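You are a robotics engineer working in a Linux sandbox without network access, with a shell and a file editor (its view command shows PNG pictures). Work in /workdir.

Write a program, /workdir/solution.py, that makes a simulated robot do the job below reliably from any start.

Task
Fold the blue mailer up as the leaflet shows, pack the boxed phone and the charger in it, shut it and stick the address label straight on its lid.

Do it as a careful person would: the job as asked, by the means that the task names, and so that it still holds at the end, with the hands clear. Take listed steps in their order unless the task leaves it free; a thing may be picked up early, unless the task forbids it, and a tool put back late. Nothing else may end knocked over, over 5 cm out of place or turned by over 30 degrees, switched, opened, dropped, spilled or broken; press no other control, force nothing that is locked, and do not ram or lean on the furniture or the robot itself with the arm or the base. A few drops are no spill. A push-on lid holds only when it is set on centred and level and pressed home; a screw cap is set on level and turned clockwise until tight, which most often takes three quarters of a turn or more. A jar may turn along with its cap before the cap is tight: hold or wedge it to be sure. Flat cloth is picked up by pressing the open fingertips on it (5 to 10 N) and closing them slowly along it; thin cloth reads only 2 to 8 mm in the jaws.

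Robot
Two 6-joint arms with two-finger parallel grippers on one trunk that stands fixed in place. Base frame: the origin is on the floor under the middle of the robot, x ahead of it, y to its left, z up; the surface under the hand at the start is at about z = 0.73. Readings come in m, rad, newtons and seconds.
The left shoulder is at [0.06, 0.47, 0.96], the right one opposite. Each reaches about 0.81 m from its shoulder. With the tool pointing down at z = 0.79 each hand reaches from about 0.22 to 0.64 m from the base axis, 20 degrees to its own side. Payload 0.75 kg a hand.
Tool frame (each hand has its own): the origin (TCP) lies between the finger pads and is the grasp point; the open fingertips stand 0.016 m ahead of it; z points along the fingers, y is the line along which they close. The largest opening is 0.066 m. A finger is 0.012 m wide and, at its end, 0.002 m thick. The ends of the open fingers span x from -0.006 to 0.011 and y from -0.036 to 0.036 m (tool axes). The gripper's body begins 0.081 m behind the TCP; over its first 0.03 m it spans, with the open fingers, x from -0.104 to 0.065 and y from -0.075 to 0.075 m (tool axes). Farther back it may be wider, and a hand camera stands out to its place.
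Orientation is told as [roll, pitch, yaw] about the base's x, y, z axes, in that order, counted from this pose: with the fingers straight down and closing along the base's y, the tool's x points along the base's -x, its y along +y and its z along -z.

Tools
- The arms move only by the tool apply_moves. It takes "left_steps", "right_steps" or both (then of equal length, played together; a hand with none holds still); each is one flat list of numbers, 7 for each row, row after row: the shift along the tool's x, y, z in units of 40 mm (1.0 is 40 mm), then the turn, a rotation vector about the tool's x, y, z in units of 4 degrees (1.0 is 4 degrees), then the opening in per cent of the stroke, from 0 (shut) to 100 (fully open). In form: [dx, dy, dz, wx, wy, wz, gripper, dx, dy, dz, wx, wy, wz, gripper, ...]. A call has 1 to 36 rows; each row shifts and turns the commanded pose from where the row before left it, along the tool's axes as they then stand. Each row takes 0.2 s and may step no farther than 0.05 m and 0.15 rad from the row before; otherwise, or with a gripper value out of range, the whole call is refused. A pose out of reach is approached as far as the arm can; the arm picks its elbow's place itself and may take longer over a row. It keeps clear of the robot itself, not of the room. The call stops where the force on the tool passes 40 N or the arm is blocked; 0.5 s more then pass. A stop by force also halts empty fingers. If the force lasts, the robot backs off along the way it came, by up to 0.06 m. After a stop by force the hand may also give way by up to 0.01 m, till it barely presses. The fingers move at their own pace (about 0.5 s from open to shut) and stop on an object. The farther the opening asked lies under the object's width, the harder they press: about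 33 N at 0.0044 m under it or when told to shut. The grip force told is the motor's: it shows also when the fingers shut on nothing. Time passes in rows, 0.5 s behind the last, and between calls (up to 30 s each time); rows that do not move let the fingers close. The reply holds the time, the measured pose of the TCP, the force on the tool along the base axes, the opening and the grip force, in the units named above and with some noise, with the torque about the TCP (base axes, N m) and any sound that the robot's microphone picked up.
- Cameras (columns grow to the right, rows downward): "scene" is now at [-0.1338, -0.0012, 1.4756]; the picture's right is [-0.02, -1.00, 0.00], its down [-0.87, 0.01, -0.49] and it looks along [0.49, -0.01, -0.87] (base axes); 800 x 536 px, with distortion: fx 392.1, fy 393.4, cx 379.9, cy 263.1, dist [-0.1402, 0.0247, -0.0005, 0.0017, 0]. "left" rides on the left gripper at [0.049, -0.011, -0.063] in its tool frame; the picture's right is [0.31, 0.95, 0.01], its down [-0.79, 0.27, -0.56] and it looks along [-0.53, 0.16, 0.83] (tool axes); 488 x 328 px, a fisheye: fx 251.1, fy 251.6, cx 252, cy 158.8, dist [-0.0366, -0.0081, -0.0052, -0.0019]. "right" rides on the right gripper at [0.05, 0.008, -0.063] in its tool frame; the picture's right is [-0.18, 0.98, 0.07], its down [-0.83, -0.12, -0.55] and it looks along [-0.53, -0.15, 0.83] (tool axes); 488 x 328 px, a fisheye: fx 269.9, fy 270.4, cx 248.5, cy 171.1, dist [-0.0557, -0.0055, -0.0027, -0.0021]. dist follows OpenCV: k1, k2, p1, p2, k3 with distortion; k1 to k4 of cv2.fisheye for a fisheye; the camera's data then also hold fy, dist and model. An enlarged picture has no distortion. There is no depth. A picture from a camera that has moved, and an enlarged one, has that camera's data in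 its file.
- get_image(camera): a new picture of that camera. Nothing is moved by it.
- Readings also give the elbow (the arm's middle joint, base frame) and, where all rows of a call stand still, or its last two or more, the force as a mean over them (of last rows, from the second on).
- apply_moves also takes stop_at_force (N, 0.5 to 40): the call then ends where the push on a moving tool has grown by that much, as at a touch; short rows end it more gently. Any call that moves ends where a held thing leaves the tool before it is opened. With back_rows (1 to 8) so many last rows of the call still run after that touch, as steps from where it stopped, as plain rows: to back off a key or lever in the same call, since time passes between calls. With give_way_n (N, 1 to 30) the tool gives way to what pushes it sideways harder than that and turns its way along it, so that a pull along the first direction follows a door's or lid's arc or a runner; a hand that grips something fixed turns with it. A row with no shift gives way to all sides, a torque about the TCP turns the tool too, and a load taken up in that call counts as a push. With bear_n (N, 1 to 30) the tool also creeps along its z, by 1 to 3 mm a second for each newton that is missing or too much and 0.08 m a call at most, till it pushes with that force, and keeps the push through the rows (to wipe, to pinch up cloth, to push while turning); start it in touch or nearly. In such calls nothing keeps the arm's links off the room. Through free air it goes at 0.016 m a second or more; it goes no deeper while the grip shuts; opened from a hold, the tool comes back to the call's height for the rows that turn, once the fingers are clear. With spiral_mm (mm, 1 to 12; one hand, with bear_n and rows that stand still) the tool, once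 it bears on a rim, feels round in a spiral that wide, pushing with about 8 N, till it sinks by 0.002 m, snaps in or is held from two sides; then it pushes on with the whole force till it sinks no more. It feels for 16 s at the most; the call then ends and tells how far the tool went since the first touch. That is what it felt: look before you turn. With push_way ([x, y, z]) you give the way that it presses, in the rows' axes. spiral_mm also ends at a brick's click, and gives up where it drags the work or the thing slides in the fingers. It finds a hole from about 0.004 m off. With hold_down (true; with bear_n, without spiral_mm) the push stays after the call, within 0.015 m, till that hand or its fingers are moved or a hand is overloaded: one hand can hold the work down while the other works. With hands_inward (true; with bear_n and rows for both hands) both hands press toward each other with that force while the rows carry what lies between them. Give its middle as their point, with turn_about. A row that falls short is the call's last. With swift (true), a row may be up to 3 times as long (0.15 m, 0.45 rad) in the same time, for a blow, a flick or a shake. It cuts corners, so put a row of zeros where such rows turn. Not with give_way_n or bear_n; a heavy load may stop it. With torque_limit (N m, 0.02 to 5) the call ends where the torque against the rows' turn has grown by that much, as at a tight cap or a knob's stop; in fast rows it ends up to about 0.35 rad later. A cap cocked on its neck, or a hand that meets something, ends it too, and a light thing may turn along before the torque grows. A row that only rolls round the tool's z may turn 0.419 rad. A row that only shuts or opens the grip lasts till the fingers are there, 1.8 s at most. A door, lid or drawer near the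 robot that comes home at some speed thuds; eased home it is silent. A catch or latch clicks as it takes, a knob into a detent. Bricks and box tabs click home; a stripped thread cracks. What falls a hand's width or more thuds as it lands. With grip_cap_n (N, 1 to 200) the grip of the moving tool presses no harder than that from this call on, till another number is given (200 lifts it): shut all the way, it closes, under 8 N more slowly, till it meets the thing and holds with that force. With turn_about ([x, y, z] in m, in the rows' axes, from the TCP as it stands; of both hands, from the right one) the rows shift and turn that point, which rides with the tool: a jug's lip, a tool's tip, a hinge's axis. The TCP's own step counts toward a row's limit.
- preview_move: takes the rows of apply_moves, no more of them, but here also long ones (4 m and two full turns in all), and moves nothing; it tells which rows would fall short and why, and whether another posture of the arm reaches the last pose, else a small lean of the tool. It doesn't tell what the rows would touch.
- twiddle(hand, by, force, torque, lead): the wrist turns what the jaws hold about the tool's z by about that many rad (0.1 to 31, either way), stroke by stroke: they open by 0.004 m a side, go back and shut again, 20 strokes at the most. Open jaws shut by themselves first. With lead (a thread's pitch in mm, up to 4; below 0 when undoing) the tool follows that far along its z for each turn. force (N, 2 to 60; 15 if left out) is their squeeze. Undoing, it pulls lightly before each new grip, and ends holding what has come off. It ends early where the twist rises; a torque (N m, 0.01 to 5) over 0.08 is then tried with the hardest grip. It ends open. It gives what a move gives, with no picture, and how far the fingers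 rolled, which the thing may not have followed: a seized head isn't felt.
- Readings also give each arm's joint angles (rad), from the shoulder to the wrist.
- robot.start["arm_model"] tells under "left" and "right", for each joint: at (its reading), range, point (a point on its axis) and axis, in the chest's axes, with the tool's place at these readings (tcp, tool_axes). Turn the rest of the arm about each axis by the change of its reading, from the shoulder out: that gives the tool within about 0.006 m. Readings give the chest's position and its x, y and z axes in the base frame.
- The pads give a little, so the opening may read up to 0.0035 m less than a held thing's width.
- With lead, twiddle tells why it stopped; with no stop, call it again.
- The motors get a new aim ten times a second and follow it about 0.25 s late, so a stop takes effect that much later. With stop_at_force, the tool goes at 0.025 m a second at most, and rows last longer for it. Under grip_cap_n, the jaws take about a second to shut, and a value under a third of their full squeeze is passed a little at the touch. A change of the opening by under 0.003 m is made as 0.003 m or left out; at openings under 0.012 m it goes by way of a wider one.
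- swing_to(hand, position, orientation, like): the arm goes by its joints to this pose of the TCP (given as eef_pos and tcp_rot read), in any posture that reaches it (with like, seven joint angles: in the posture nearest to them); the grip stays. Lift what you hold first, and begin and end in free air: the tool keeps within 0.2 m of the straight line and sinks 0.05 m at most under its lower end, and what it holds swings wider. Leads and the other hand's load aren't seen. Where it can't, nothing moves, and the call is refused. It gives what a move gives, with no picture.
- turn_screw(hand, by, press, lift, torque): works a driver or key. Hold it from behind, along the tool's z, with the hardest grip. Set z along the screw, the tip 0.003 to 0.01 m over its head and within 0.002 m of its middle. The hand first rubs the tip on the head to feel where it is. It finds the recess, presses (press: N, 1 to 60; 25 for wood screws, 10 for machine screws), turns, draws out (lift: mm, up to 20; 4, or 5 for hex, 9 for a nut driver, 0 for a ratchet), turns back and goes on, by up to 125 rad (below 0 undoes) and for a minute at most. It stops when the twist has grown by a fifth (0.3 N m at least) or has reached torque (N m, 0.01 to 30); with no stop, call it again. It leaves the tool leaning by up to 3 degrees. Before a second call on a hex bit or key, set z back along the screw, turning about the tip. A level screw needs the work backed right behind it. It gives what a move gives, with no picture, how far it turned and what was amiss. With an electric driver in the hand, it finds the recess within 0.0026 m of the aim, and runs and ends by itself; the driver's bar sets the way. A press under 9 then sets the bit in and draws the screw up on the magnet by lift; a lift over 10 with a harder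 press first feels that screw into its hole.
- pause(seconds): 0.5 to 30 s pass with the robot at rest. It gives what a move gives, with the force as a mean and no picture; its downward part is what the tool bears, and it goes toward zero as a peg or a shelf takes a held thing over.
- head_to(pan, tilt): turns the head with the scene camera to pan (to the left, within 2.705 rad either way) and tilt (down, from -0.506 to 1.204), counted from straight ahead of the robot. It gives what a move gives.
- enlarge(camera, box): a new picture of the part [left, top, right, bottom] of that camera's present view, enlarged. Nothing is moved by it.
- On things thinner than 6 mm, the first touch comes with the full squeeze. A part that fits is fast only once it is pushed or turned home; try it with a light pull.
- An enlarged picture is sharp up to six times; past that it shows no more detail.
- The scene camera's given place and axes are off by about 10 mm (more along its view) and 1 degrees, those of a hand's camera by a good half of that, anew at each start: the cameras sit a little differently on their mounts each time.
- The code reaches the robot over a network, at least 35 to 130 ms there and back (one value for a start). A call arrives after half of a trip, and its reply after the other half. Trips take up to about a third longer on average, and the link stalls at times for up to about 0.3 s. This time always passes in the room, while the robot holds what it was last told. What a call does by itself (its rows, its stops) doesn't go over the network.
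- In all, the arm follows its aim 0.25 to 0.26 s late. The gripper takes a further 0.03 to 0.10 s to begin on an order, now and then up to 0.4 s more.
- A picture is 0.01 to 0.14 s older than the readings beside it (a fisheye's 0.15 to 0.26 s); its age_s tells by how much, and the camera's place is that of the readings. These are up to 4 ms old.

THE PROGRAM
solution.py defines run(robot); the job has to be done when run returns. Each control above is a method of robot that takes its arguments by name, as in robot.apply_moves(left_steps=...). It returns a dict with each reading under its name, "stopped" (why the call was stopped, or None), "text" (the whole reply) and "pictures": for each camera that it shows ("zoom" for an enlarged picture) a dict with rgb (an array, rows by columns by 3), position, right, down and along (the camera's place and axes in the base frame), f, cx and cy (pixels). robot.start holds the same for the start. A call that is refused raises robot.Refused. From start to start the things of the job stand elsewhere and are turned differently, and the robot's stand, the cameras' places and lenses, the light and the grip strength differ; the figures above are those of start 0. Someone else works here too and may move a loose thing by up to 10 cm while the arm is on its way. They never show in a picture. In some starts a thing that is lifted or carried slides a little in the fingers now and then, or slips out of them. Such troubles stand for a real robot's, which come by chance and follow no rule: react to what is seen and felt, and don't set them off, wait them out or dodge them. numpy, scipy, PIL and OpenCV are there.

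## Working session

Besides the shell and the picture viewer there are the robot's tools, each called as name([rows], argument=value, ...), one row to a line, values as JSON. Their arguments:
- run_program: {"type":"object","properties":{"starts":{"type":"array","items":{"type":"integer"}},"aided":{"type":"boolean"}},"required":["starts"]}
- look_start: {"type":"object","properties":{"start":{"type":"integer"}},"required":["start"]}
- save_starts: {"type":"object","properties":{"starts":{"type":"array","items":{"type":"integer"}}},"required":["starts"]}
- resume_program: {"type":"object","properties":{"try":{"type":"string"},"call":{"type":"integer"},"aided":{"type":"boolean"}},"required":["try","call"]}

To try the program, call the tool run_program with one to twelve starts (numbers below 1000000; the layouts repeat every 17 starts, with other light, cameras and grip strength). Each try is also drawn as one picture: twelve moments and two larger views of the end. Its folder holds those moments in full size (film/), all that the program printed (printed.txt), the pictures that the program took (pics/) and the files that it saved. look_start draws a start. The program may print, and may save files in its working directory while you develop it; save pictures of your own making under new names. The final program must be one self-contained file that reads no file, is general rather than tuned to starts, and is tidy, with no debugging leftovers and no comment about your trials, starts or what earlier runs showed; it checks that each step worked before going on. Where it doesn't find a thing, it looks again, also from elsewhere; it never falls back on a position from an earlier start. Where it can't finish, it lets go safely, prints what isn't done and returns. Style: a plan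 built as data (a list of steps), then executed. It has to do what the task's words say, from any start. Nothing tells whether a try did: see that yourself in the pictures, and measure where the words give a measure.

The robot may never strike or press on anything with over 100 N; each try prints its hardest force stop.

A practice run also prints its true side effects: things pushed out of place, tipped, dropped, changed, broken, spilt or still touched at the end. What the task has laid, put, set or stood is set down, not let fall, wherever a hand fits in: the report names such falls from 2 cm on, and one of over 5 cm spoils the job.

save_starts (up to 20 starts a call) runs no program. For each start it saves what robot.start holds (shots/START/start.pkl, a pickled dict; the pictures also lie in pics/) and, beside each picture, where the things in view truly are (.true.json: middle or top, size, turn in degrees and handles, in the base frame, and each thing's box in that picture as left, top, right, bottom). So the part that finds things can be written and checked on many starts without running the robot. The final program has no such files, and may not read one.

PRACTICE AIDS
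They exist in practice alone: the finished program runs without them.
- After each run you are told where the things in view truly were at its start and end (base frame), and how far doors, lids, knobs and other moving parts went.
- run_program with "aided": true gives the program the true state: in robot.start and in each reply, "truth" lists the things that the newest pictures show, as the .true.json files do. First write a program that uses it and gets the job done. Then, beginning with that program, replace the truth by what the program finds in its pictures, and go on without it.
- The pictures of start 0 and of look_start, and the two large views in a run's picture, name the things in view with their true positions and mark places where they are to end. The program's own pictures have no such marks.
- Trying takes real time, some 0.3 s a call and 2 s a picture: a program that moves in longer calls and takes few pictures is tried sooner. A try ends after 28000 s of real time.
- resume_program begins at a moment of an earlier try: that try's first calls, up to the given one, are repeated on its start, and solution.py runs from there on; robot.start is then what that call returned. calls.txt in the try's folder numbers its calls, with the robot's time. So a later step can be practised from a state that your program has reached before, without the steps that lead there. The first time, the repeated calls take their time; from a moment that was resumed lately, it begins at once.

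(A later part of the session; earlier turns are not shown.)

View /workdir/pics/a.png

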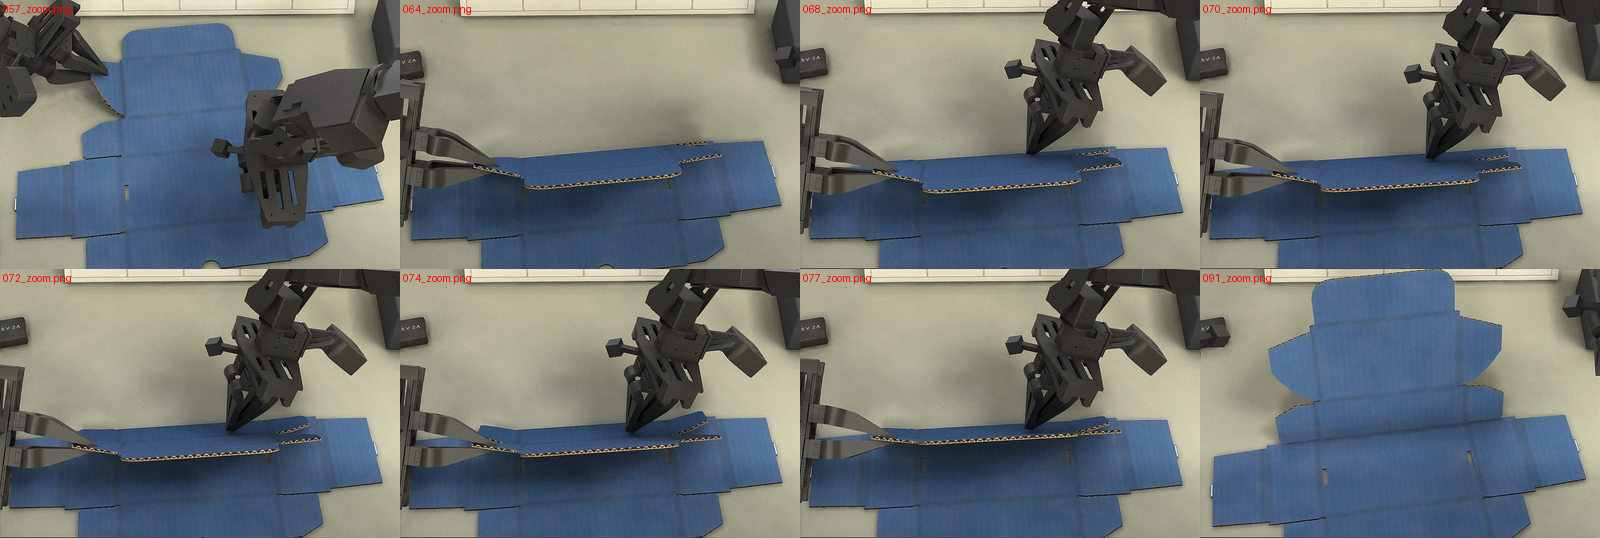

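```bash
cd /workdir && ls -la . src exp && cat build.sh last.sh lib.py
```

```text
.:
total 144
drwxr-xr-x  9 agent agent  4096 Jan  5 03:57 .
drwxr-xr-x 22 root  root   4096 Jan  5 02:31 ..
drwxr-xr-x  2 agent agent  4096 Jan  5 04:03 __pycache__
-rwxr-xr-x  1 agent agent   103 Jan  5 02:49 build.sh
drwxr-xr-x  2 agent agent  4096 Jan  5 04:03 exp
-rw-r--r--  1 agent agent  1714 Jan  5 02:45 fit1.py
-rw-r--r--  1 agent agent  1906 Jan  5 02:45 fit2.py
-rw-r--r--  1 agent agent  2303 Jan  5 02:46 fit3.py
-rw-r--r--  1 agent agent  1007 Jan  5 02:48 fit4.py
-rw-r--r--  1 agent agent   773 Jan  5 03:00 fit5.py
-rw-r--r--  1 agent agent   935 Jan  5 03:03 fit6.py
-rw-r--r--  1 agent agent  1656 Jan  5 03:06 fit7.py
-rw-r--r--  1 agent agent   871 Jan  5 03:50 fit8.py
-rw-r--r--  1 agent agent  1415 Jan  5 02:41 geo0.py
-rw-r--r--  1 agent agent  1304 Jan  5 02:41 geo1.py
-rwxr-xr-x  1 agent agent    99 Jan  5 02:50 last.sh
-rw-r--r--  1 agent agent   400 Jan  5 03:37 lib.py
-rw-r--r--  1 agent agent    91 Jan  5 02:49 mkout.py
-rw-r--r--  1 agent agent   583 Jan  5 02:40 mont.py
drwxr-xr-x  2 agent agent  4096 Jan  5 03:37 pics
drwxr-xr-x 25 agent agent  4096 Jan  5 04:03 runs
drwxr-xr-x 19 agent agent  4096 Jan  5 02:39 shots
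-rw-r--r--  1 agent agent 33900 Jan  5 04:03 solution.py
drwxr-xr-x  2 agent agent  4096 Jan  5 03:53 src
drwxr-xr-x  3 agent agent  4096 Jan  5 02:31 start0
-rw-r--r--  1 agent agent  1019 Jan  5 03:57 t1.py
-rw-r--r--  1 agent agent   759 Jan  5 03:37 top.py

exp:
total 84
drwxr-xr-x 2 agent agent 4096 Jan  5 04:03 .
drwxr-xr-x 9 agent agent 4096 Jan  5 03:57 ..
-rw-r--r-- 1 agent agent 3192 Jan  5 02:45 blank.py
-rw-r--r-- 1 agent agent 1058 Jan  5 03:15 cal.py
-rw-r--r-- 1 agent agent 5056 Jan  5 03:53 dev.py
-rw-r--r-- 1 agent agent 1481 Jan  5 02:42 e1.py
-rw-r--r-- 1 agent agent 1303 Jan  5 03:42 e10.py
-rw-r--r-- 1 agent agent 1158 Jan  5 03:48 e11.py
-rw-r--r-- 1 agent agent 1547 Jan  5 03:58 e12.py
-rw-r--r-- 1 agent agent 1681 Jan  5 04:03 e13.py
-rw-r--r-- 1 agent agent 2066 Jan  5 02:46 e2.py
-rw-r--r-- 1 agent agent 2200 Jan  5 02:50 e3.py
-rw-r--r-- 1 agent agent 1691 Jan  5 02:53 e4.py
-rw-r--r-- 1 agent agent 1909 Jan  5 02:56 e5.py
-rw-r--r-- 1 agent agent 1554 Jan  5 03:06 e6.py
-rw-r--r-- 1 agent agent 2075 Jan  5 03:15 e7.py
-rw-r--r-- 1 agent agent 1342 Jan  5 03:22 e8.py
-rw-r--r-- 1 agent agent 1928 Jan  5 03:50 e9.py
-rw-r--r-- 1 agent agent 1695 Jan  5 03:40 geo.py
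-rw-r--r-- 1 agent agent 1858 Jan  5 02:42 raw.py

src:
total 44
drwxr-xr-x 2 agent agent 4096 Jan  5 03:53 .
drwxr-xr-x 9 agent agent 4096 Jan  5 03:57 ..
-rw-r--r-- 1 agent agent 3325 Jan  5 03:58 a_base.py
-rw-r--r-- 1 agent agent 2849 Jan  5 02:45 b_cam.py
-rw-r--r-- 1 agent agent 9061 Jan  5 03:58 c_arms.py
-rw-r--r-- 1 agent agent 7124 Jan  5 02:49 d_blank.py
-rw-r--r-- 1 agent agent 2232 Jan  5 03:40 e_panels.py
-rw-r--r-- 1 agent agent 2572 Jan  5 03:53 g_job.py
#!/bin/bash
cd /workdir; cat src/*.py exp/dev.py "$@" > solution.py; python3 -m py_compile solution.py
#!/bin/bash
cd /workdir; d=$(ls -dt runs/* | head -1); echo $d; cat $d/out.txt | cut -c1-${1:-230}
import glob,pickle,json,sys
for _f in sorted(glob.glob('/workdir/src/*.py')): exec(compile(open(_f).read(),_f,'exec'))
exec(open('/workdir/exp/dev.py').read())
def shot(s):
    r=pickle.load(open(f'/workdir/shots/{s}/start.pkl','rb')); T={}
    for c in ('scene','left','right'):
        for t in json.load(open(f'/workdir/shots/{s}/pics/000_{c}.true.json'))['things']: T[t['name']]=t
    return r,T
```

```bash
cd /workdir && cat src/a_base.py src/b_cam.py src/c_arms.py
```

```text
import numpy as np
import cv2
from scipy.optimize import least_squares
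from scipy.spatial.transform import Rotation

HANDS = ("left", "right")
SIDE = {"left": 1.0, "right": -1.0}
DOWN = np.diag([-1.0, 1.0, -1.0])
EX, EY, EZ = np.eye(3)
TIP = 0.016
STROKE = 0.066


def unit(v):
    v = np.asarray(v, float)
    return v / np.linalg.norm(v)


def wrap(angle):
    return (angle + np.pi) % (2 * np.pi) - np.pi


def rotv(v):
    return cv2.Rodrigues(np.asarray(v, float))[0]


def turn(axis, degrees):
    return rotv(unit(axis) * np.radians(degrees))


def logv(R):
    return Rotation.from_matrix(R).as_rotvec()


def pose(R=np.eye(3), p=(0, 0, 0)):
    T = np.eye(4)
    T[:3, :3], T[:3, 3] = R, p
    return T


def inv(T):
    return pose(T[:3, :3].T, -T[:3, :3].T @ T[:3, 3])


def apply(T, points):
    return np.asarray(points, float) @ T[:3, :3].T + T[:3, 3]


def twist(x):
    return pose(rotv(x[3:6]), x[:3])


def blend(A, B, s):
    return pose(A[:3, :3] @ rotv(s * logv(A[:3, :3].T @ B[:3, :3])), A[:3, 3] + s * (B[:3, 3] - A[:3, 3]))


def rot_y(a):
    c, s = np.cos(a), np.sin(a)
    return np.array([[c, 0, s], [0, 1, 0], [-s, 0, c]])


def rot_z(a):
    c, s = np.cos(a), np.sin(a)
    return np.array([[c, -s, 0], [s, c, 0], [0, 0, 1]])


UPPER = np.array([0.0596, 0.0, 0.3])
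FORE, HAND_LENGTH = 0.3, 0.1997
LIMITS = np.array([[-3.05, 3.05], [-1.81, 1.22], [0.035, 3.1], [-3.05, 3.05], [0.2, 2.19], [-3.05, 3.05]])


def shoulder(hand):
    return np.array([0.06, 0.47 * SIDE[hand], 0.96])


def forward(hand, q):
    """Pose of the TCP, and each joint's point and axis."""
    s = SIDE[hand]
    R1 = rot_z(-s * q[0])
    R2 = R1 @ rot_y(q[1])
    R3 = R2 @ rot_y(q[2])
    R4 = R3 @ rot_z(-s * q[3])
    R5 = R4 @ rot_y(q[4])
    R6 = R5 @ rot_z(-s * q[5])
    base = shoulder(hand)
    elbow = base + R2 @ UPPER
    wrist = elbow + R3[:, 2] * FORE
    points = np.array([base, base, elbow, wrist, wrist, wrist])
    axes = np.array([-s * EZ, R1[:, 1], R1[:, 1], -s * R3[:, 2], R4[:, 1], -s * R5[:, 2]])
    return pose(R6, wrist + R6[:, 2] * HAND_LENGTH), points, axes


def inverse(hand, T):
    """Joint angles for a TCP pose, with the elbow up and the wrist bent down; None if out of reach."""
    s = SIDE[hand]
    w = T[:3, 3] - T[:3, 2] * HAND_LENGTH - shoulder(hand)
    a, d = np.linalg.norm(UPPER), np.linalg.norm(w)
    if d > a + FORE - 1e-4:
        return None
    bend = np.arctan2(UPPER[0], UPPER[2])
    azimuth = np.arctan2(w[1], w[0])
    q1 = np.arctan2(np.hypot(w[0], w[1]), w[2]) - np.arccos((a * a + d * d - FORE ** 2) / (2 * a * d)) - bend
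    q2 = np.pi - np.arccos((a * a + FORE ** 2 - d * d) / (2 * a * FORE)) + bend
    M = (rot_z(azimuth) @ rot_y(q1 + q2)).T @ T[:3, :3]
    return np.array([-s * azimuth, q1, q2, -s * np.arctan2(M[1, 2], M[0, 2]),
                     np.arccos(np.clip(M[2, 2], -1, 1)), -s * np.arctan2(M[2, 1], -M[2, 0])])


def read_pose(reply, hand):
    return pose(Rotation.from_euler("xyz", reply[hand + "_tcp_rot"]).as_matrix() @ DOWN, reply[hand + "_eef_pos"])


def read_joints(reply, hand):
    return np.delete(reply[hand + "_joint angles"], 2)


def aim(z, x):
    """Tool axes with the fingers along z and the tool's x as near to x as can be."""
    z = unit(z)
    y = unit(np.cross(z, x))
    return np.column_stack([np.cross(y, z), y, z])


class View:
    """One picture with its lens; T is the camera's pose (right, down, along)."""

    def __init__(self, picture):
        self.rgb = np.asarray(picture["rgb"], np.float32)
        axes = np.column_stack([picture[k] for k in ("right", "down", "along")])
        self.T = pose(Rotation.from_matrix(axes).as_matrix(), picture["position"])
        self.f = np.array([picture["f"], picture.get("fy") or picture["f"]], float)
        self.c = np.array([picture["cx"], picture["cy"]], float)
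        self.fisheye = picture.get("model") == "fisheye"
        self.k = np.zeros(5) if picture.get("dist") is None else np.asarray(picture["dist"], float)
        self.size = np.array(self.rgb.shape[1::-1])

    def project(self, points, T=None):
        P = apply(inv(self.T if T is None else T), points)
        k = self.k
        if self.fisheye:
            r = np.hypot(P[..., 0], P[..., 1]) + 1e-12
            t = np.minimum(np.arctan2(r, P[..., 2]), 1.3)
            scale = t * (1 + t ** 2 * (k[0] + t ** 2 * (k[1] + t ** 2 * (k[2] + t ** 2 * k[3])))) / r
            return P[..., :2] * (scale * np.where(t < 1.3, 1, 3))[..., None] * self.f + self.c
        x, y = np.moveaxis(P[..., :2] / np.maximum(P[..., 2:], 1e-3), -1, 0)
        r2 = np.minimum(x * x + y * y, 2.5)
        g = 1 + r2 * (k[0] + r2 * (k[1] + r2 * k[4]))
        return np.stack([x * g + 2 * k[2] * x * y + k[3] * (r2 + 2 * x * x),
                         y * g + 2 * k[3] * x * y + k[2] * (r2 + 2 * y * y)], -1) * self.f + self.c

    def rays(self, pixels):
        """Unit rays in the camera's own axes."""
        K = np.array([[self.f[0], 0, self.c[0]], [0, self.f[1], self.c[1]], [0, 0, 1]])
        pixels = np.asarray(pixels, float).reshape(-1, 1, 2)
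        if self.fisheye:
            flat = cv2.fisheye.undistortPoints(pixels, K, self.k)
        else:
            flat = cv2.undistortPointsIter(pixels, K, self.k, None, None, (cv2.TERM_CRITERIA_COUNT, 20, 0))
        rays = np.column_stack([flat[:, 0], np.ones(len(flat))])
        return rays / np.linalg.norm(rays, axis=1, keepdims=True)

    def on_plane(self, pixels, z, T=None):
        T = self.T if T is None else T
        rays = self.rays(pixels) @ T[:3, :3].T
        return T[:3, 3] + rays * ((z - T[2, 3]) / np.minimum(rays[:, 2:], -0.02))

    def inside(self, pixels, margin=3):
        return ((pixels >= margin) & (pixels <= self.size - 1 - margin)).all(-1)


def sample(image, pixels):
    pixels = np.asarray(pixels, np.float32)
    return cv2.remap(image, pixels[..., 0], pixels[..., 1], cv2.INTER_LINEAR, borderMode=cv2.BORDER_REPLICATE)


def blueness(rgb):
    return np.minimum(rgb[..., 2] - 0.5 * (rgb[..., 0] + rgb[..., 1]), 3.0 * (rgb[..., 2] - rgb[..., 1]))


def blue_mask(rgb):
    rgb = cv2.GaussianBlur(rgb, (0, 0), 1.0)
    return blueness(rgb) > 0.24 * rgb[..., 2] + 6


class Trouble(Exception):
    pass


def gravity_load(hand, q):
    T, points, axes = forward(hand, q)
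    load = np.zeros(6)
    for mass, centre, n in ((0.8, 0.4 * points[1] + 0.6 * points[2], 2), (0.9, 0.4 * points[2] + 0.6 * points[3], 3),
                            (0.8, points[3] + 0.08 * T[:3, 2], 6)):
        arm = centre - points[:n]
        load[:n] += 9.81 * mass * (arm[:, 0] * axes[:n, 1] - arm[:, 1] * axes[:n, 0])
    return load


class Aim:
    """A true pose of the TCP, and the force (base axes) that the hand is to exert at a point of the tool."""

    def __init__(self, T, force=(0, 0, 0), at=(0, 0, TIP), opening=None):
        self.T, self.force, self.at, self.opening = T, np.array(force, float), np.array(at, float), opening

    def toward(self, other, s, change):
        mixed = attitude(self.T) + s * change
        R = rotv([*mixed[:2], 0]) @ rot_z(mixed[2]) @ DOWN
        point = (1 - s) * apply(self.T, other.at) + s * apply(other.T, other.at)
        return Aim(pose(R, point - R @ other.at), (1 - s) * self.force + s * other.force, other.at)


def attitude(T):
    """The hand's lean, as a level rotation vector, and its spin."""
    axis = np.cross(-EZ, T[:3, 2])
    tilt = axis / (np.linalg.norm(axis) + 1e-12) * np.arccos(np.clip(-T[2, 2], -1, 1))
    return np.array([*tilt[:2], yaw_of(rotv(-tilt) @ T[:3, :3] @ DOWN)])


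class Arm:
    """What is known of one arm: its command, the errors of its encoders and camera, and its lag."""

    LAG = np.array([[0.7, -3, 0, -1.2], [-1, -9.3, 3.2, -1.4], [-2.2, -5.5, 2.3, -1],
                    [-0.8, -3.5, 6, -1.2], [-1, -5.5, -2, -2], [1, -4, 0, 0]]) / 1000
    LAG_SPREAD = np.array([[1, 1.5, 0.01, 0.01], [3, 4, 0.6, 0.5], [3, 3, 0.8, 0.6],
                           [1.5, 2, 3, 1], [1.5, 2, 3, 1], [1.5, 2, 0.01, 0.01]]) / 1000

    STIFFNESS = np.array([160.0, 190.0, 400.0, 64.0, 128.0, 20.0])

    def __init__(self, hand):
        self.hand = hand
        self.strain = np.zeros(6)
        self.offsets = np.zeros(6)
        self.mount = np.zeros(6)
        self.way = np.zeros(6)
        self.lag = self.LAG.copy()
        self.lags_seen = []
        self.opening = STROKE
        self.command = self.goal = self.q = None

    def lag_terms(self, q, way):
        load = gravity_load(self.hand, q)
        return np.column_stack([np.ones(6), way, load, way * np.abs(load - 0.8 * self.strain * self.STIFFNESS)])

    def learn_lag(self, reply):
        q = inverse(self.hand, read_pose(reply, self.hand))
        asked = inverse(self.hand, self.command)
        if q is None or asked is None or abs(q[4]) < 0.3:
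            return
        self.lags_seen.append((self.lag_terms(self.q, self.way), q - asked))
        terms, seen = (np.array(x) for x in zip(*self.lags_seen))
        for j in range(6):
            weight = (np.abs(terms[:, j, 1]) > 0.99) / 0.003
            A = np.vstack([terms[:, j] * weight[:, None], np.diag(1 / self.LAG_SPREAD[j])])
            b = np.concatenate([seen[:, j] * weight, self.LAG[j] / self.LAG_SPREAD[j]])
            self.lag[j] = np.linalg.lstsq(A, b, rcond=None)[0]

    def turn_to(self, T):
        """The change of attitude that leads to T within the range of the wrist."""
        change = attitude(T) - attitude(self.goal.T)
        q = inverse(self.hand, T)
        roll = 0 if q is None else SIDE[self.hand] * (q[5] - self.q[5])
        change[2] = roll + wrap(change[2] - roll)
        return change

    def command_for(self, goal):
        """Advance to this aim and give the pose that has to be commanded for it."""
        q = inverse(self.hand, goal.T)
        if q is None or (q - self.offsets < LIMITS[:, 0]).any() or (q - self.offsets > LIMITS[:, 1]).any():
            raise Trouble(f"the {self.hand} hand can't reach {np.round(goal.T[:3, 3] * 1000)} {q}")
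        _, points, axes = forward(self.hand, q)
        strain = (np.cross(apply(goal.T, goal.at) - points, goal.force) * axes).sum(1) / self.STIFFNESS
        self.way = np.clip(self.way + (q + strain - self.q - self.strain) / 0.002, -1, 1)
        self.q, self.goal, self.strain = q, goal, strain
        return forward(self.hand, q + strain - self.offsets - (self.lag_terms(q, self.way) * self.lag).sum(1))[0]


class Body:
    """Moves the hands along true poses and takes pictures with true camera poses."""

    def __init__(self, robot):
        self.robot = robot
        self.reply = robot.start
        self.arms = {hand: Arm(hand) for hand in HANDS}
        self.head_error = np.zeros(6)
        self.sounds = []

    def call(self, name, **arguments):
        self.reply = getattr(self.robot, name)(**arguments)
        return self.reply

    def joints(self, hand):
        coarse = read_joints(self.reply, hand)
        fine = inverse(hand, read_pose(self.reply, hand))
        return fine if fine is not None and np.abs(fine - coarse).max() < 0.01 else coarse

    def where(self, hand):
        return forward(hand, self.joints(hand) + self.arms[hand].offsets)[0]

    def resync(self, hand):
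        arm = self.arms[hand]
        arm.command = read_pose(self.reply, hand)
        arm.q, arm.goal = self.joints(hand) + arm.offsets, Aim(self.where(hand))
        arm.way, arm.strain = np.zeros(6), np.zeros(6)

    def swing(self, hand, T):
        arm = self.arms[hand]
        before = self.joints(hand) + arm.offsets
        arm.q = inverse(hand, T)
        arm.way = np.sign(arm.q - before)
        arm.command = arm.command_for(Aim(T))
        self.call("swing_to", hand=hand, position=arm.command[:3, 3].tolist(), like=np.insert(arm.q, 2, 0).tolist(),
                  orientation=Rotation.from_matrix(arm.command[:3, :3] @ DOWN).as_euler("xyz").tolist())

    def move(self, paths, step=0.03, grip=None, rest=0, **options):
        """Follow the waypoints of one or both hands; gives the reason of a stop, or None."""
        paths = {hand: [path] if isinstance(path, Aim) else path for hand, path in paths.items()}
        arms = [self.arms[hand] for hand in paths]
        for hand, opening in (grip or {}).items():
            self.arms[hand].opening = opening
        rows = {hand: [] for hand in paths}

        for i in range(max(map(len, paths.values())) + rest):
            starts, ends = [arm.goal for arm in arms], [path[min(i, len(path) - 1)] for path in paths.values()]
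            turns = [arm.turn_to(B.T) for arm, B in zip(arms, ends)]
            n = 1 + int(max(max(np.linalg.norm(apply(B.T, B.at) - apply(A.T, B.at)) / step,
                                np.linalg.norm(change) / min(0.135, 0.03 + 8 * step),
                                np.linalg.norm(B.force - A.force) / 6) for A, B, change in zip(starts, ends, turns)))
            openings = [(arm.opening, arm.opening if B.opening is None else B.opening) for arm, B in zip(arms, ends)]
            paces = np.array([0.5] + [1] * (n - 1) + [0.5, 0.2] if n > 1 and step > 0.01 else [1] * n)
            for s in np.cumsum(paces) / paces.sum():
                for arm, (a, b) in zip(arms, openings):
                    arm.opening = np.clip(a + (b - a) * s, 0, STROKE)
                old = [arm.command for arm in arms]
                new = [arm.command_for(A.toward(B, s, change)) for arm, A, B, change in zip(arms, starts, ends, turns)]
                parts = 1 + int(max(max(np.linalg.norm(B[:3, 3] - A[:3, 3]) / 0.049,
                                        np.linalg.norm(logv(A[:3, :3].T @ B[:3, :3])) / 0.149)
                                    for A, B in zip(old, new)))
                for arm, A, B in zip(arms, old, new):
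                    for part in range(1, parts + 1):
                        D = inv(arm.command) @ blend(A, B, part / parts)
                        arm.command = blend(A, B, part / parts)
                        rows[arm.hand].append([*D[:3, 3] / 0.04, *np.degrees(logv(D[:3, :3])) / 4,
                                               100 * arm.opening / STROKE])
        for first in range(0, len(rows[arms[0].hand]), 36):
            steps = {hand + "_steps": np.ravel(rows[hand][first:first + 36]).tolist() for hand in rows}
            stopped = self.call("apply_moves", **steps, **options)["stopped"]
            if stopped:
                for hand in paths:
                    self.resync(hand)
                return stopped
        return None

    def look(self, camera, box=None):
        if box is None:
            view = View(self.robot.get_image(camera=camera)["pictures"][camera])
        else:
            view = View(self.robot.enlarge(camera=camera, box=[int(v) for v in box])["pictures"]["zoom"])
        view.camera, view.told = camera, view.T
        if camera in HANDS:
            view.q, view.told = self.joints(camera), inv(read_pose(self.reply, camera)) @ view.T
        view.T = self.camera_pose(view)
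        return view

    def camera_pose(self, view):
        if view.camera == "scene":
            return view.told @ twist(self.head_error)
        arm = self.arms[view.camera]
        return forward(view.camera, view.q + arm.offsets)[0] @ view.told @ twist(arm.mount)
```

```bash
cd /workdir && cat src/d_blank.py src/e_panels.py src/g_job.py
```

```text
from scipy import ndimage
CARD = 0.003
HALF_OUTLINE = np.array([
    (-99, 0), (-100.5, 5.5), (-104.5, 9.5), (-110, 11), (-110, 90), (-108.3, 90), (-106.8, 112.3), (-92.1, 136.8),
    (-58, 136.8), (-54.7, 133), (-54.7, 91), (-53, 91), (-53, 152.3), (-49.2, 152.3), (-49, 159), (-45.9, 215.1),
    (-11, 215.1), (11, 215.1), (45.9, 215.1), (49, 159), (49.2, 152.3), (53, 152.3), (53, 91), (54.7, 91), (54.7, 133),
    (58, 136.8), (92.1, 136.8), (106.8, 112.3), (108.3, 90), (110, 90), (110, 82.5), (111.5, 82.5), (115.3, 94.6),
    (121.4, 105.4), (131.2, 115.3), (142.5, 124.3), (155.5, 131.8), (185.5, 131.8), (203.2, 82.9), (209.5, 82.9),
    (209.5, 77.7), (241.5, 77.7), (249.6, 75.5), (256.4, 70.6), (261, 63.5), (262.6, 56), (262.6, 0)]) / 1000
OUTLINE = np.vstack([HALF_OUTLINE, HALF_OUTLINE[-2:0:-1] * [1, -1]])


def outline_samples():
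    points, along = [], []
    for a, b in zip(OUTLINE, np.roll(OUTLINE, -1, 0)):
        length, (x, y) = np.linalg.norm(b - a), np.abs(a + b) / 2
        if length < 0.006 or x < 0.002 or (0.052 < x < 0.056 and y < 0.125):
            continue
        n = max(1, int((length - 0.003) / 0.004))
        for s in 0.0015 + (np.arange(n) + 0.5) / n * (length - 0.003):
            points.append([*a + (b - a) * s / length, CARD])
            along.append([*(b - a) / length, 0])
    return np.array(points), np.array(along), np.cross(EZ, along)


RIM, RIM_ALONG, RIM_OUT = outline_samples()


def outline_distance_map():
    filled = cv2.fillPoly(np.zeros((1000, 1000), np.uint8), [np.round(OUTLINE * 1000 + 500).astype(np.int32)], 1)
    filled = cv2.morphologyEx(filled, cv2.MORPH_CLOSE, np.ones((3, 3), np.uint8))
    return (ndimage.distance_transform_edt(1 - filled) - ndimage.distance_transform_edt(filled)) / 1000


OUTLINE_DISTANCE = outline_distance_map()


def flat_pose(x, y, z, yaw):
    return pose(rot_z(yaw), (x, y, z))


def yaw_of(T):
    return np.arctan2(T[1, 0], T[0, 0])


def find_blank(view, z):
    """Rough pose of the flat blank from the blue in a picture, and the share of it that was seen."""
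    cell, half = 0.004, 75
    xs, ys = np.arange(-0.25, 1.05, cell), np.arange(-0.8, 0.8, cell)
    pixels = view.project(np.stack([*np.meshgrid(xs, ys), np.full((len(ys), len(xs)), z)], -1))
    blue = sample(blue_mask(view.rgb).astype(np.float32), pixels) * view.inside(pixels)
    best = (-1, None)
    for yaw in np.radians(np.arange(-180, 180, 3)):
        corners = np.round(OUTLINE @ rot_z(yaw)[:2, :2].T / cell + half).astype(np.int32)
        shape = cv2.fillPoly(np.zeros((2 * half + 1,) * 2, np.float32), [corners], 1)
        scores = cv2.matchTemplate(blue, 2 * shape - cv2.dilate(shape, np.ones((9, 9))), cv2.TM_CCORR) / shape.sum()
        _, score, _, (i, j) = cv2.minMaxLoc(scores)
        if score > best[0]:
            best = (score, flat_pose(xs[i + half], ys[j + half], z, yaw))
    return best[1], best[0]


def rim_edges(view, T, reach):
    """Where the blank's rim really shows near where a camera at T (in the blank's frame) should see it."""
    at = view.project(RIM, T)
    tangent = view.project(RIM + 1e-4 * RIM_ALONG, T) - at
    normal = tangent[:, ::-1] * [-1, 1] / (np.linalg.norm(tangent, axis=1, keepdims=True) + 1e-12)
    normal *= np.sign((normal * (view.project(RIM + 1e-4 * RIM_OUT, T) - at)).sum(1, keepdims=True))
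    steps = np.arange(-reach - 4, reach + 4.01, 0.5)
    colours = sample(view.rgb, at[:, None] + steps[:, None] * normal[:, None])
    blue = blueness(colours)
    fall = -ndimage.gaussian_filter1d(blue, 2, axis=1, order=1)
    i, k = np.arange(len(at)), fall[:, 8:-8].argmax(1) + 8
    a, b, c = fall[i, k - 1], fall[i, k], fall[i, k + 1]
    shift = steps[k] + 0.5 * np.clip(0.5 * (a - c) / (a - 2 * b + c - 1e-9), -1, 1)
    good = (view.inside(at, 8) & (blue[i, k - 6] > 0.2 * colours[i, k - 6, 2] + 6) & (b >= np.maximum(a, c))
            & (blue[i, k + 7] < 0.5 * blue[i, k - 6]) & (colours[i, k + 8, 0] > 1.3 * colours[i, k - 6, 0] + 10))
    return RIM[good], (at + normal * shift[:, None])[good], normal[good]


def edge_errors(view, T, edges):
    points, pixels, normals = edges
    return ((view.project(points, T) - pixels) * normals).sum(1)


def match_blank(view, blank):
    """The blank's rim as this picture shows it, or None if it doesn't show enough of it."""
    T = inv(blank) @ view.T
    mask = cv2.morphologyEx(blue_mask(view.rgb).astype(np.uint8), cv2.MORPH_CLOSE, np.ones((3, 3), np.uint8))
    contours = [c[:, 0] for c in cv2.findContours(mask, cv2.RETR_EXTERNAL, cv2.CHAIN_APPROX_NONE)[0]
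                if cv2.contourArea(c) > 1500]
    if not contours:
        return None
    pixels = np.vstack(contours)[::3]
    beside = cv2.dilate(view.rgb[..., 0], np.ones((9, 9), np.uint8))[pixels[:, 1], pixels[:, 0]]
    pixels = pixels[view.inside(pixels) & (beside > 1.4 * np.median(view.rgb[..., 0][mask > 0]) + 15)]
    if len(pixels) < 40:
        return None
    rays = view.rays(pixels)
    scale = [0.01] * 3 + [0.05] * 3

    def off_outline(x):
        C = T @ twist(x)
        way = rays @ C[:3, :3].T
        far = (CARD - C[2, 3]) / np.minimum(way[:, 2], -0.05)
        hits = (C[:3, 3] + way * far[:, None]) * 1000 + 500
        off = ndimage.map_coordinates(OUTLINE_DISTANCE, [hits[:, 1], hits[:, 0]], order=1, mode="nearest")
        return np.concatenate([off / far * view.f[0] * np.sqrt(np.abs(way[:, 2])), x[:3] / 0.003, x[3:] / 0.02])

    x = np.zeros(6)
    for tolerance in (25, 10, 3, 1):
        x = least_squares(off_outline, x, loss="cauchy", f_scale=tolerance, x_scale=scale, max_nfev=25).x
    T = T @ twist(x)
    for reach in (5, 3, 2):
        edges = rim_edges(view, T, reach)
        if len(edges[0]) < 40:
            return None
        fit = least_squares(lambda x: edge_errors(view, T @ twist(x), edges), np.zeros(6), loss="cauchy",
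                            f_scale=0.6, x_scale=scale, max_nfev=25)
        T = T @ twist(fit.x)
    good = np.abs(fit.fun) < 1.2
    return tuple(part[good] for part in edges) if good.mean() > 0.75 else None


def calibrate(body, sightings, blank):
    """Fit the encoders' offsets, the cameras' seats and the blank's pose to all pictures of the blank."""
    spread = np.concatenate([np.radians([0.7, 0.5, 0.6, 2.5, 1.5, 1.5]), [0.005] * 3, np.radians([0.5] * 3)] * 2
                            + [[0.008] * 3, np.radians([0.8] * 3)])

    def take(x):
        for i, hand in enumerate(HANDS):
            body.arms[hand].offsets, body.arms[hand].mount = x[12 * i:12 * i + 6], x[12 * i + 6:12 * i + 12]
        body.head_error = x[24:30]
        return flat_pose(*x[30:])

    def errors(x):
        back = inv(take(x))
        return np.concatenate([edge_errors(view, back @ body.camera_pose(view), edges) / 2
                               for view, edges in sightings] + [x[:30] / spread])

    now = np.concatenate([part for arm in body.arms.values() for part in (arm.offsets, arm.mount)]
                         + [body.head_error, blank[:3, 3], [yaw_of(blank)]])
    fit = least_squares(errors, now, x_scale=0.01, max_nfev=15)
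    return take(fit.x), 2 * np.median(np.abs(fit.fun[:-30]))


def mm(*values):
    return np.array(values, float) / 1000


def both_halves(*half):
    return [*half, *((x, -y) for x, y in half[::-1])]


def panel_table():
    """Each panel's parent, a point and the direction of its crease, and its corners, all in the flat blank."""
    table = {
        "floor": (None, (0, 0), EX, both_halves((-51.5, 93.4), (51.5, 93.4))),
        "front": ("floor", (-51.5, 0), EY, both_halves((-99, 0), (-102.2, 7.8), (-110, 11), (-110, 90), (-51.5, 90))[1:]),
        "back": ("floor", (51.5, 0), -EY, both_halves((51.5, 90), (110, 90))),
        "lid": ("back", (110.4, 0), -EY, both_halves((110.4, 82.5), (209.5, 82.5))),
        "flap": ("lid", (209.5, 0), -EY, both_halves((209.5, 77.7), (241.5, 77.7), (249.6, 75.5), (256.4, 70.6),
                                                     (261, 63.5), (262.6, 56)))}
    ear = [(54.7, 90), (54.7, 133), (58, 136.8), (92.1, 136.8), (106.8, 112.3), (108.3, 90)]
    for side, s in SIDE.items():
        for name, parent, y, corners in (
                ("front ear", "front", 90, [(-x, y) for x, y in ear[::-1]]), ("back ear", "back", 90, ear),
                ("outer", "floor", 93.4, [(-53, 93.4), (-53, 152.3), (53, 152.3), (53, 93.4)]),
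                ("top", side + " outer", 152.3, [(-49.2, 152.3), (-49, 159), (49, 159), (49.2, 152.3)]),
                ("inner", side + " top", 159, [(-49, 159), (-45.9, 215.1), (45.9, 215.1), (49, 159)]),
                ("wing", "lid", 82, [(111.5, 82), (115.3, 94.6), (121.4, 105.4), (131.2, 115.3), (142.5, 124.3),
                                     (155.5, 131.8), (185.5, 131.8), (203.5, 82)])):
            table[f"{side} {name}"] = (parent, (0, s * y), s * EX, [(x, s * y) for x, y in corners][::int(s)])
    return {name: (parent, mm(*pivot, 1.5), axis, mm(*corners)) for name, (parent, pivot, axis, corners) in table.items()}


PANELS = panel_table()


def panel_pose(name, angles):
    """Carries points of the flat blank to where they are with the creases at these angles (degrees)."""
    parent, pivot, axis, _ = PANELS[name]
    if parent is None:
        return np.eye(4)
    R = rotv(axis * np.radians(angles.get(name, 0)))
    return panel_pose(parent, angles) @ pose(R, pivot - R @ pivot)


MIRROR = np.diag([1.0, -1.0, 1.0, 1.0])


def lean(azimuth, tilt, spin):
    """Tool axes of a hand that leans by tilt toward azimuth; spin is where its camera's side points when upright."""
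    a = np.radians(azimuth)
    return turn((-np.sin(a), np.cos(a), 0), tilt) @ rot_z(np.radians(spin + 180)) @ DOWN


class Job:
    def __init__(self, body):
        self.body = body
        self.box = None
        self.angles = {}

    def at(self, hand, tip, axes, opening=0, finger=0, force=(0, 0, 0), on=np.eye(4)):
        """An aim in the box's frame (mm), written for the left hand and mirrored for the right one."""
        point = mm(2, finger * opening / 2, 16)
        T = on @ pose(axes, mm(*tip) - axes @ point)
        force = on[:3, :3] @ force
        if hand == "right":
            T, point, force = MIRROR @ T @ MIRROR, point * [1, -1, 1], force * [1, -1, 1]
        return Aim(self.box @ T, self.box[:3, :3] @ force, point, opening / 1000)

    def go(self, hand, *aims, step=30, **options):
        return self.body.move({hand: list(aims)}, step=step / 1000, **options)

    def hold(self, hand, x, y, axes, force=22):
        self.go(hand, self.at(hand, (x, y, 60), axes), self.at(hand, (x, y, 8), axes))
        self.go(hand, self.at(hand, (x, y, 3), axes), self.at(hand, (x, y, 2), axes, force=(0, 0, -force)), step=4)

    def let_go(self, hand, rise=50):
        T = self.body.arms[hand].goal.T
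        self.go(hand, Aim(T), Aim(pose(p=mm(0, 0, rise)) @ T), step=20)

    def prise(self, hand, panel, edge, azimuth, spin, finger, top=42, push=12):
        """Drag a flat panel's edge up by friction, so that it stays a little raised."""
        out = np.array([np.cos(np.radians(azimuth)), np.sin(np.radians(azimuth)), 0])
        axes, edge = lean(azimuth, 7, spin), np.array([*edge, 0.0])

        def finger_at(point, force=(0, 0, 0)):
            return self.at(hand, point, axes, 66, finger, force)

        self.go(hand, finger_at(edge + 6 * out + 60 * EZ), finger_at(edge + 6 * out + 7 * EZ))
        path = [finger_at(edge + 5 * out, -4 * EZ), finger_at(edge - out, -push * out - 3 * EZ)]
        for angle in np.arange(0, top + 1, 6):
            T = panel_pose(panel, {panel: angle})
            point, radial = 1000 * apply(T, (edge - out) / 1000), T[:3, :3] @ out
            path.append(finger_at(point, -push * radial + T[:3, 2]))
        self.go(hand, *path, step=3)
        note(self,hand,'prised',SHORT[LONG[panel.replace('left',hand)]])
        self.go(hand, finger_at(point + 6 * out), finger_at(edge + 6 * out + 25 * EZ), step=10)
```

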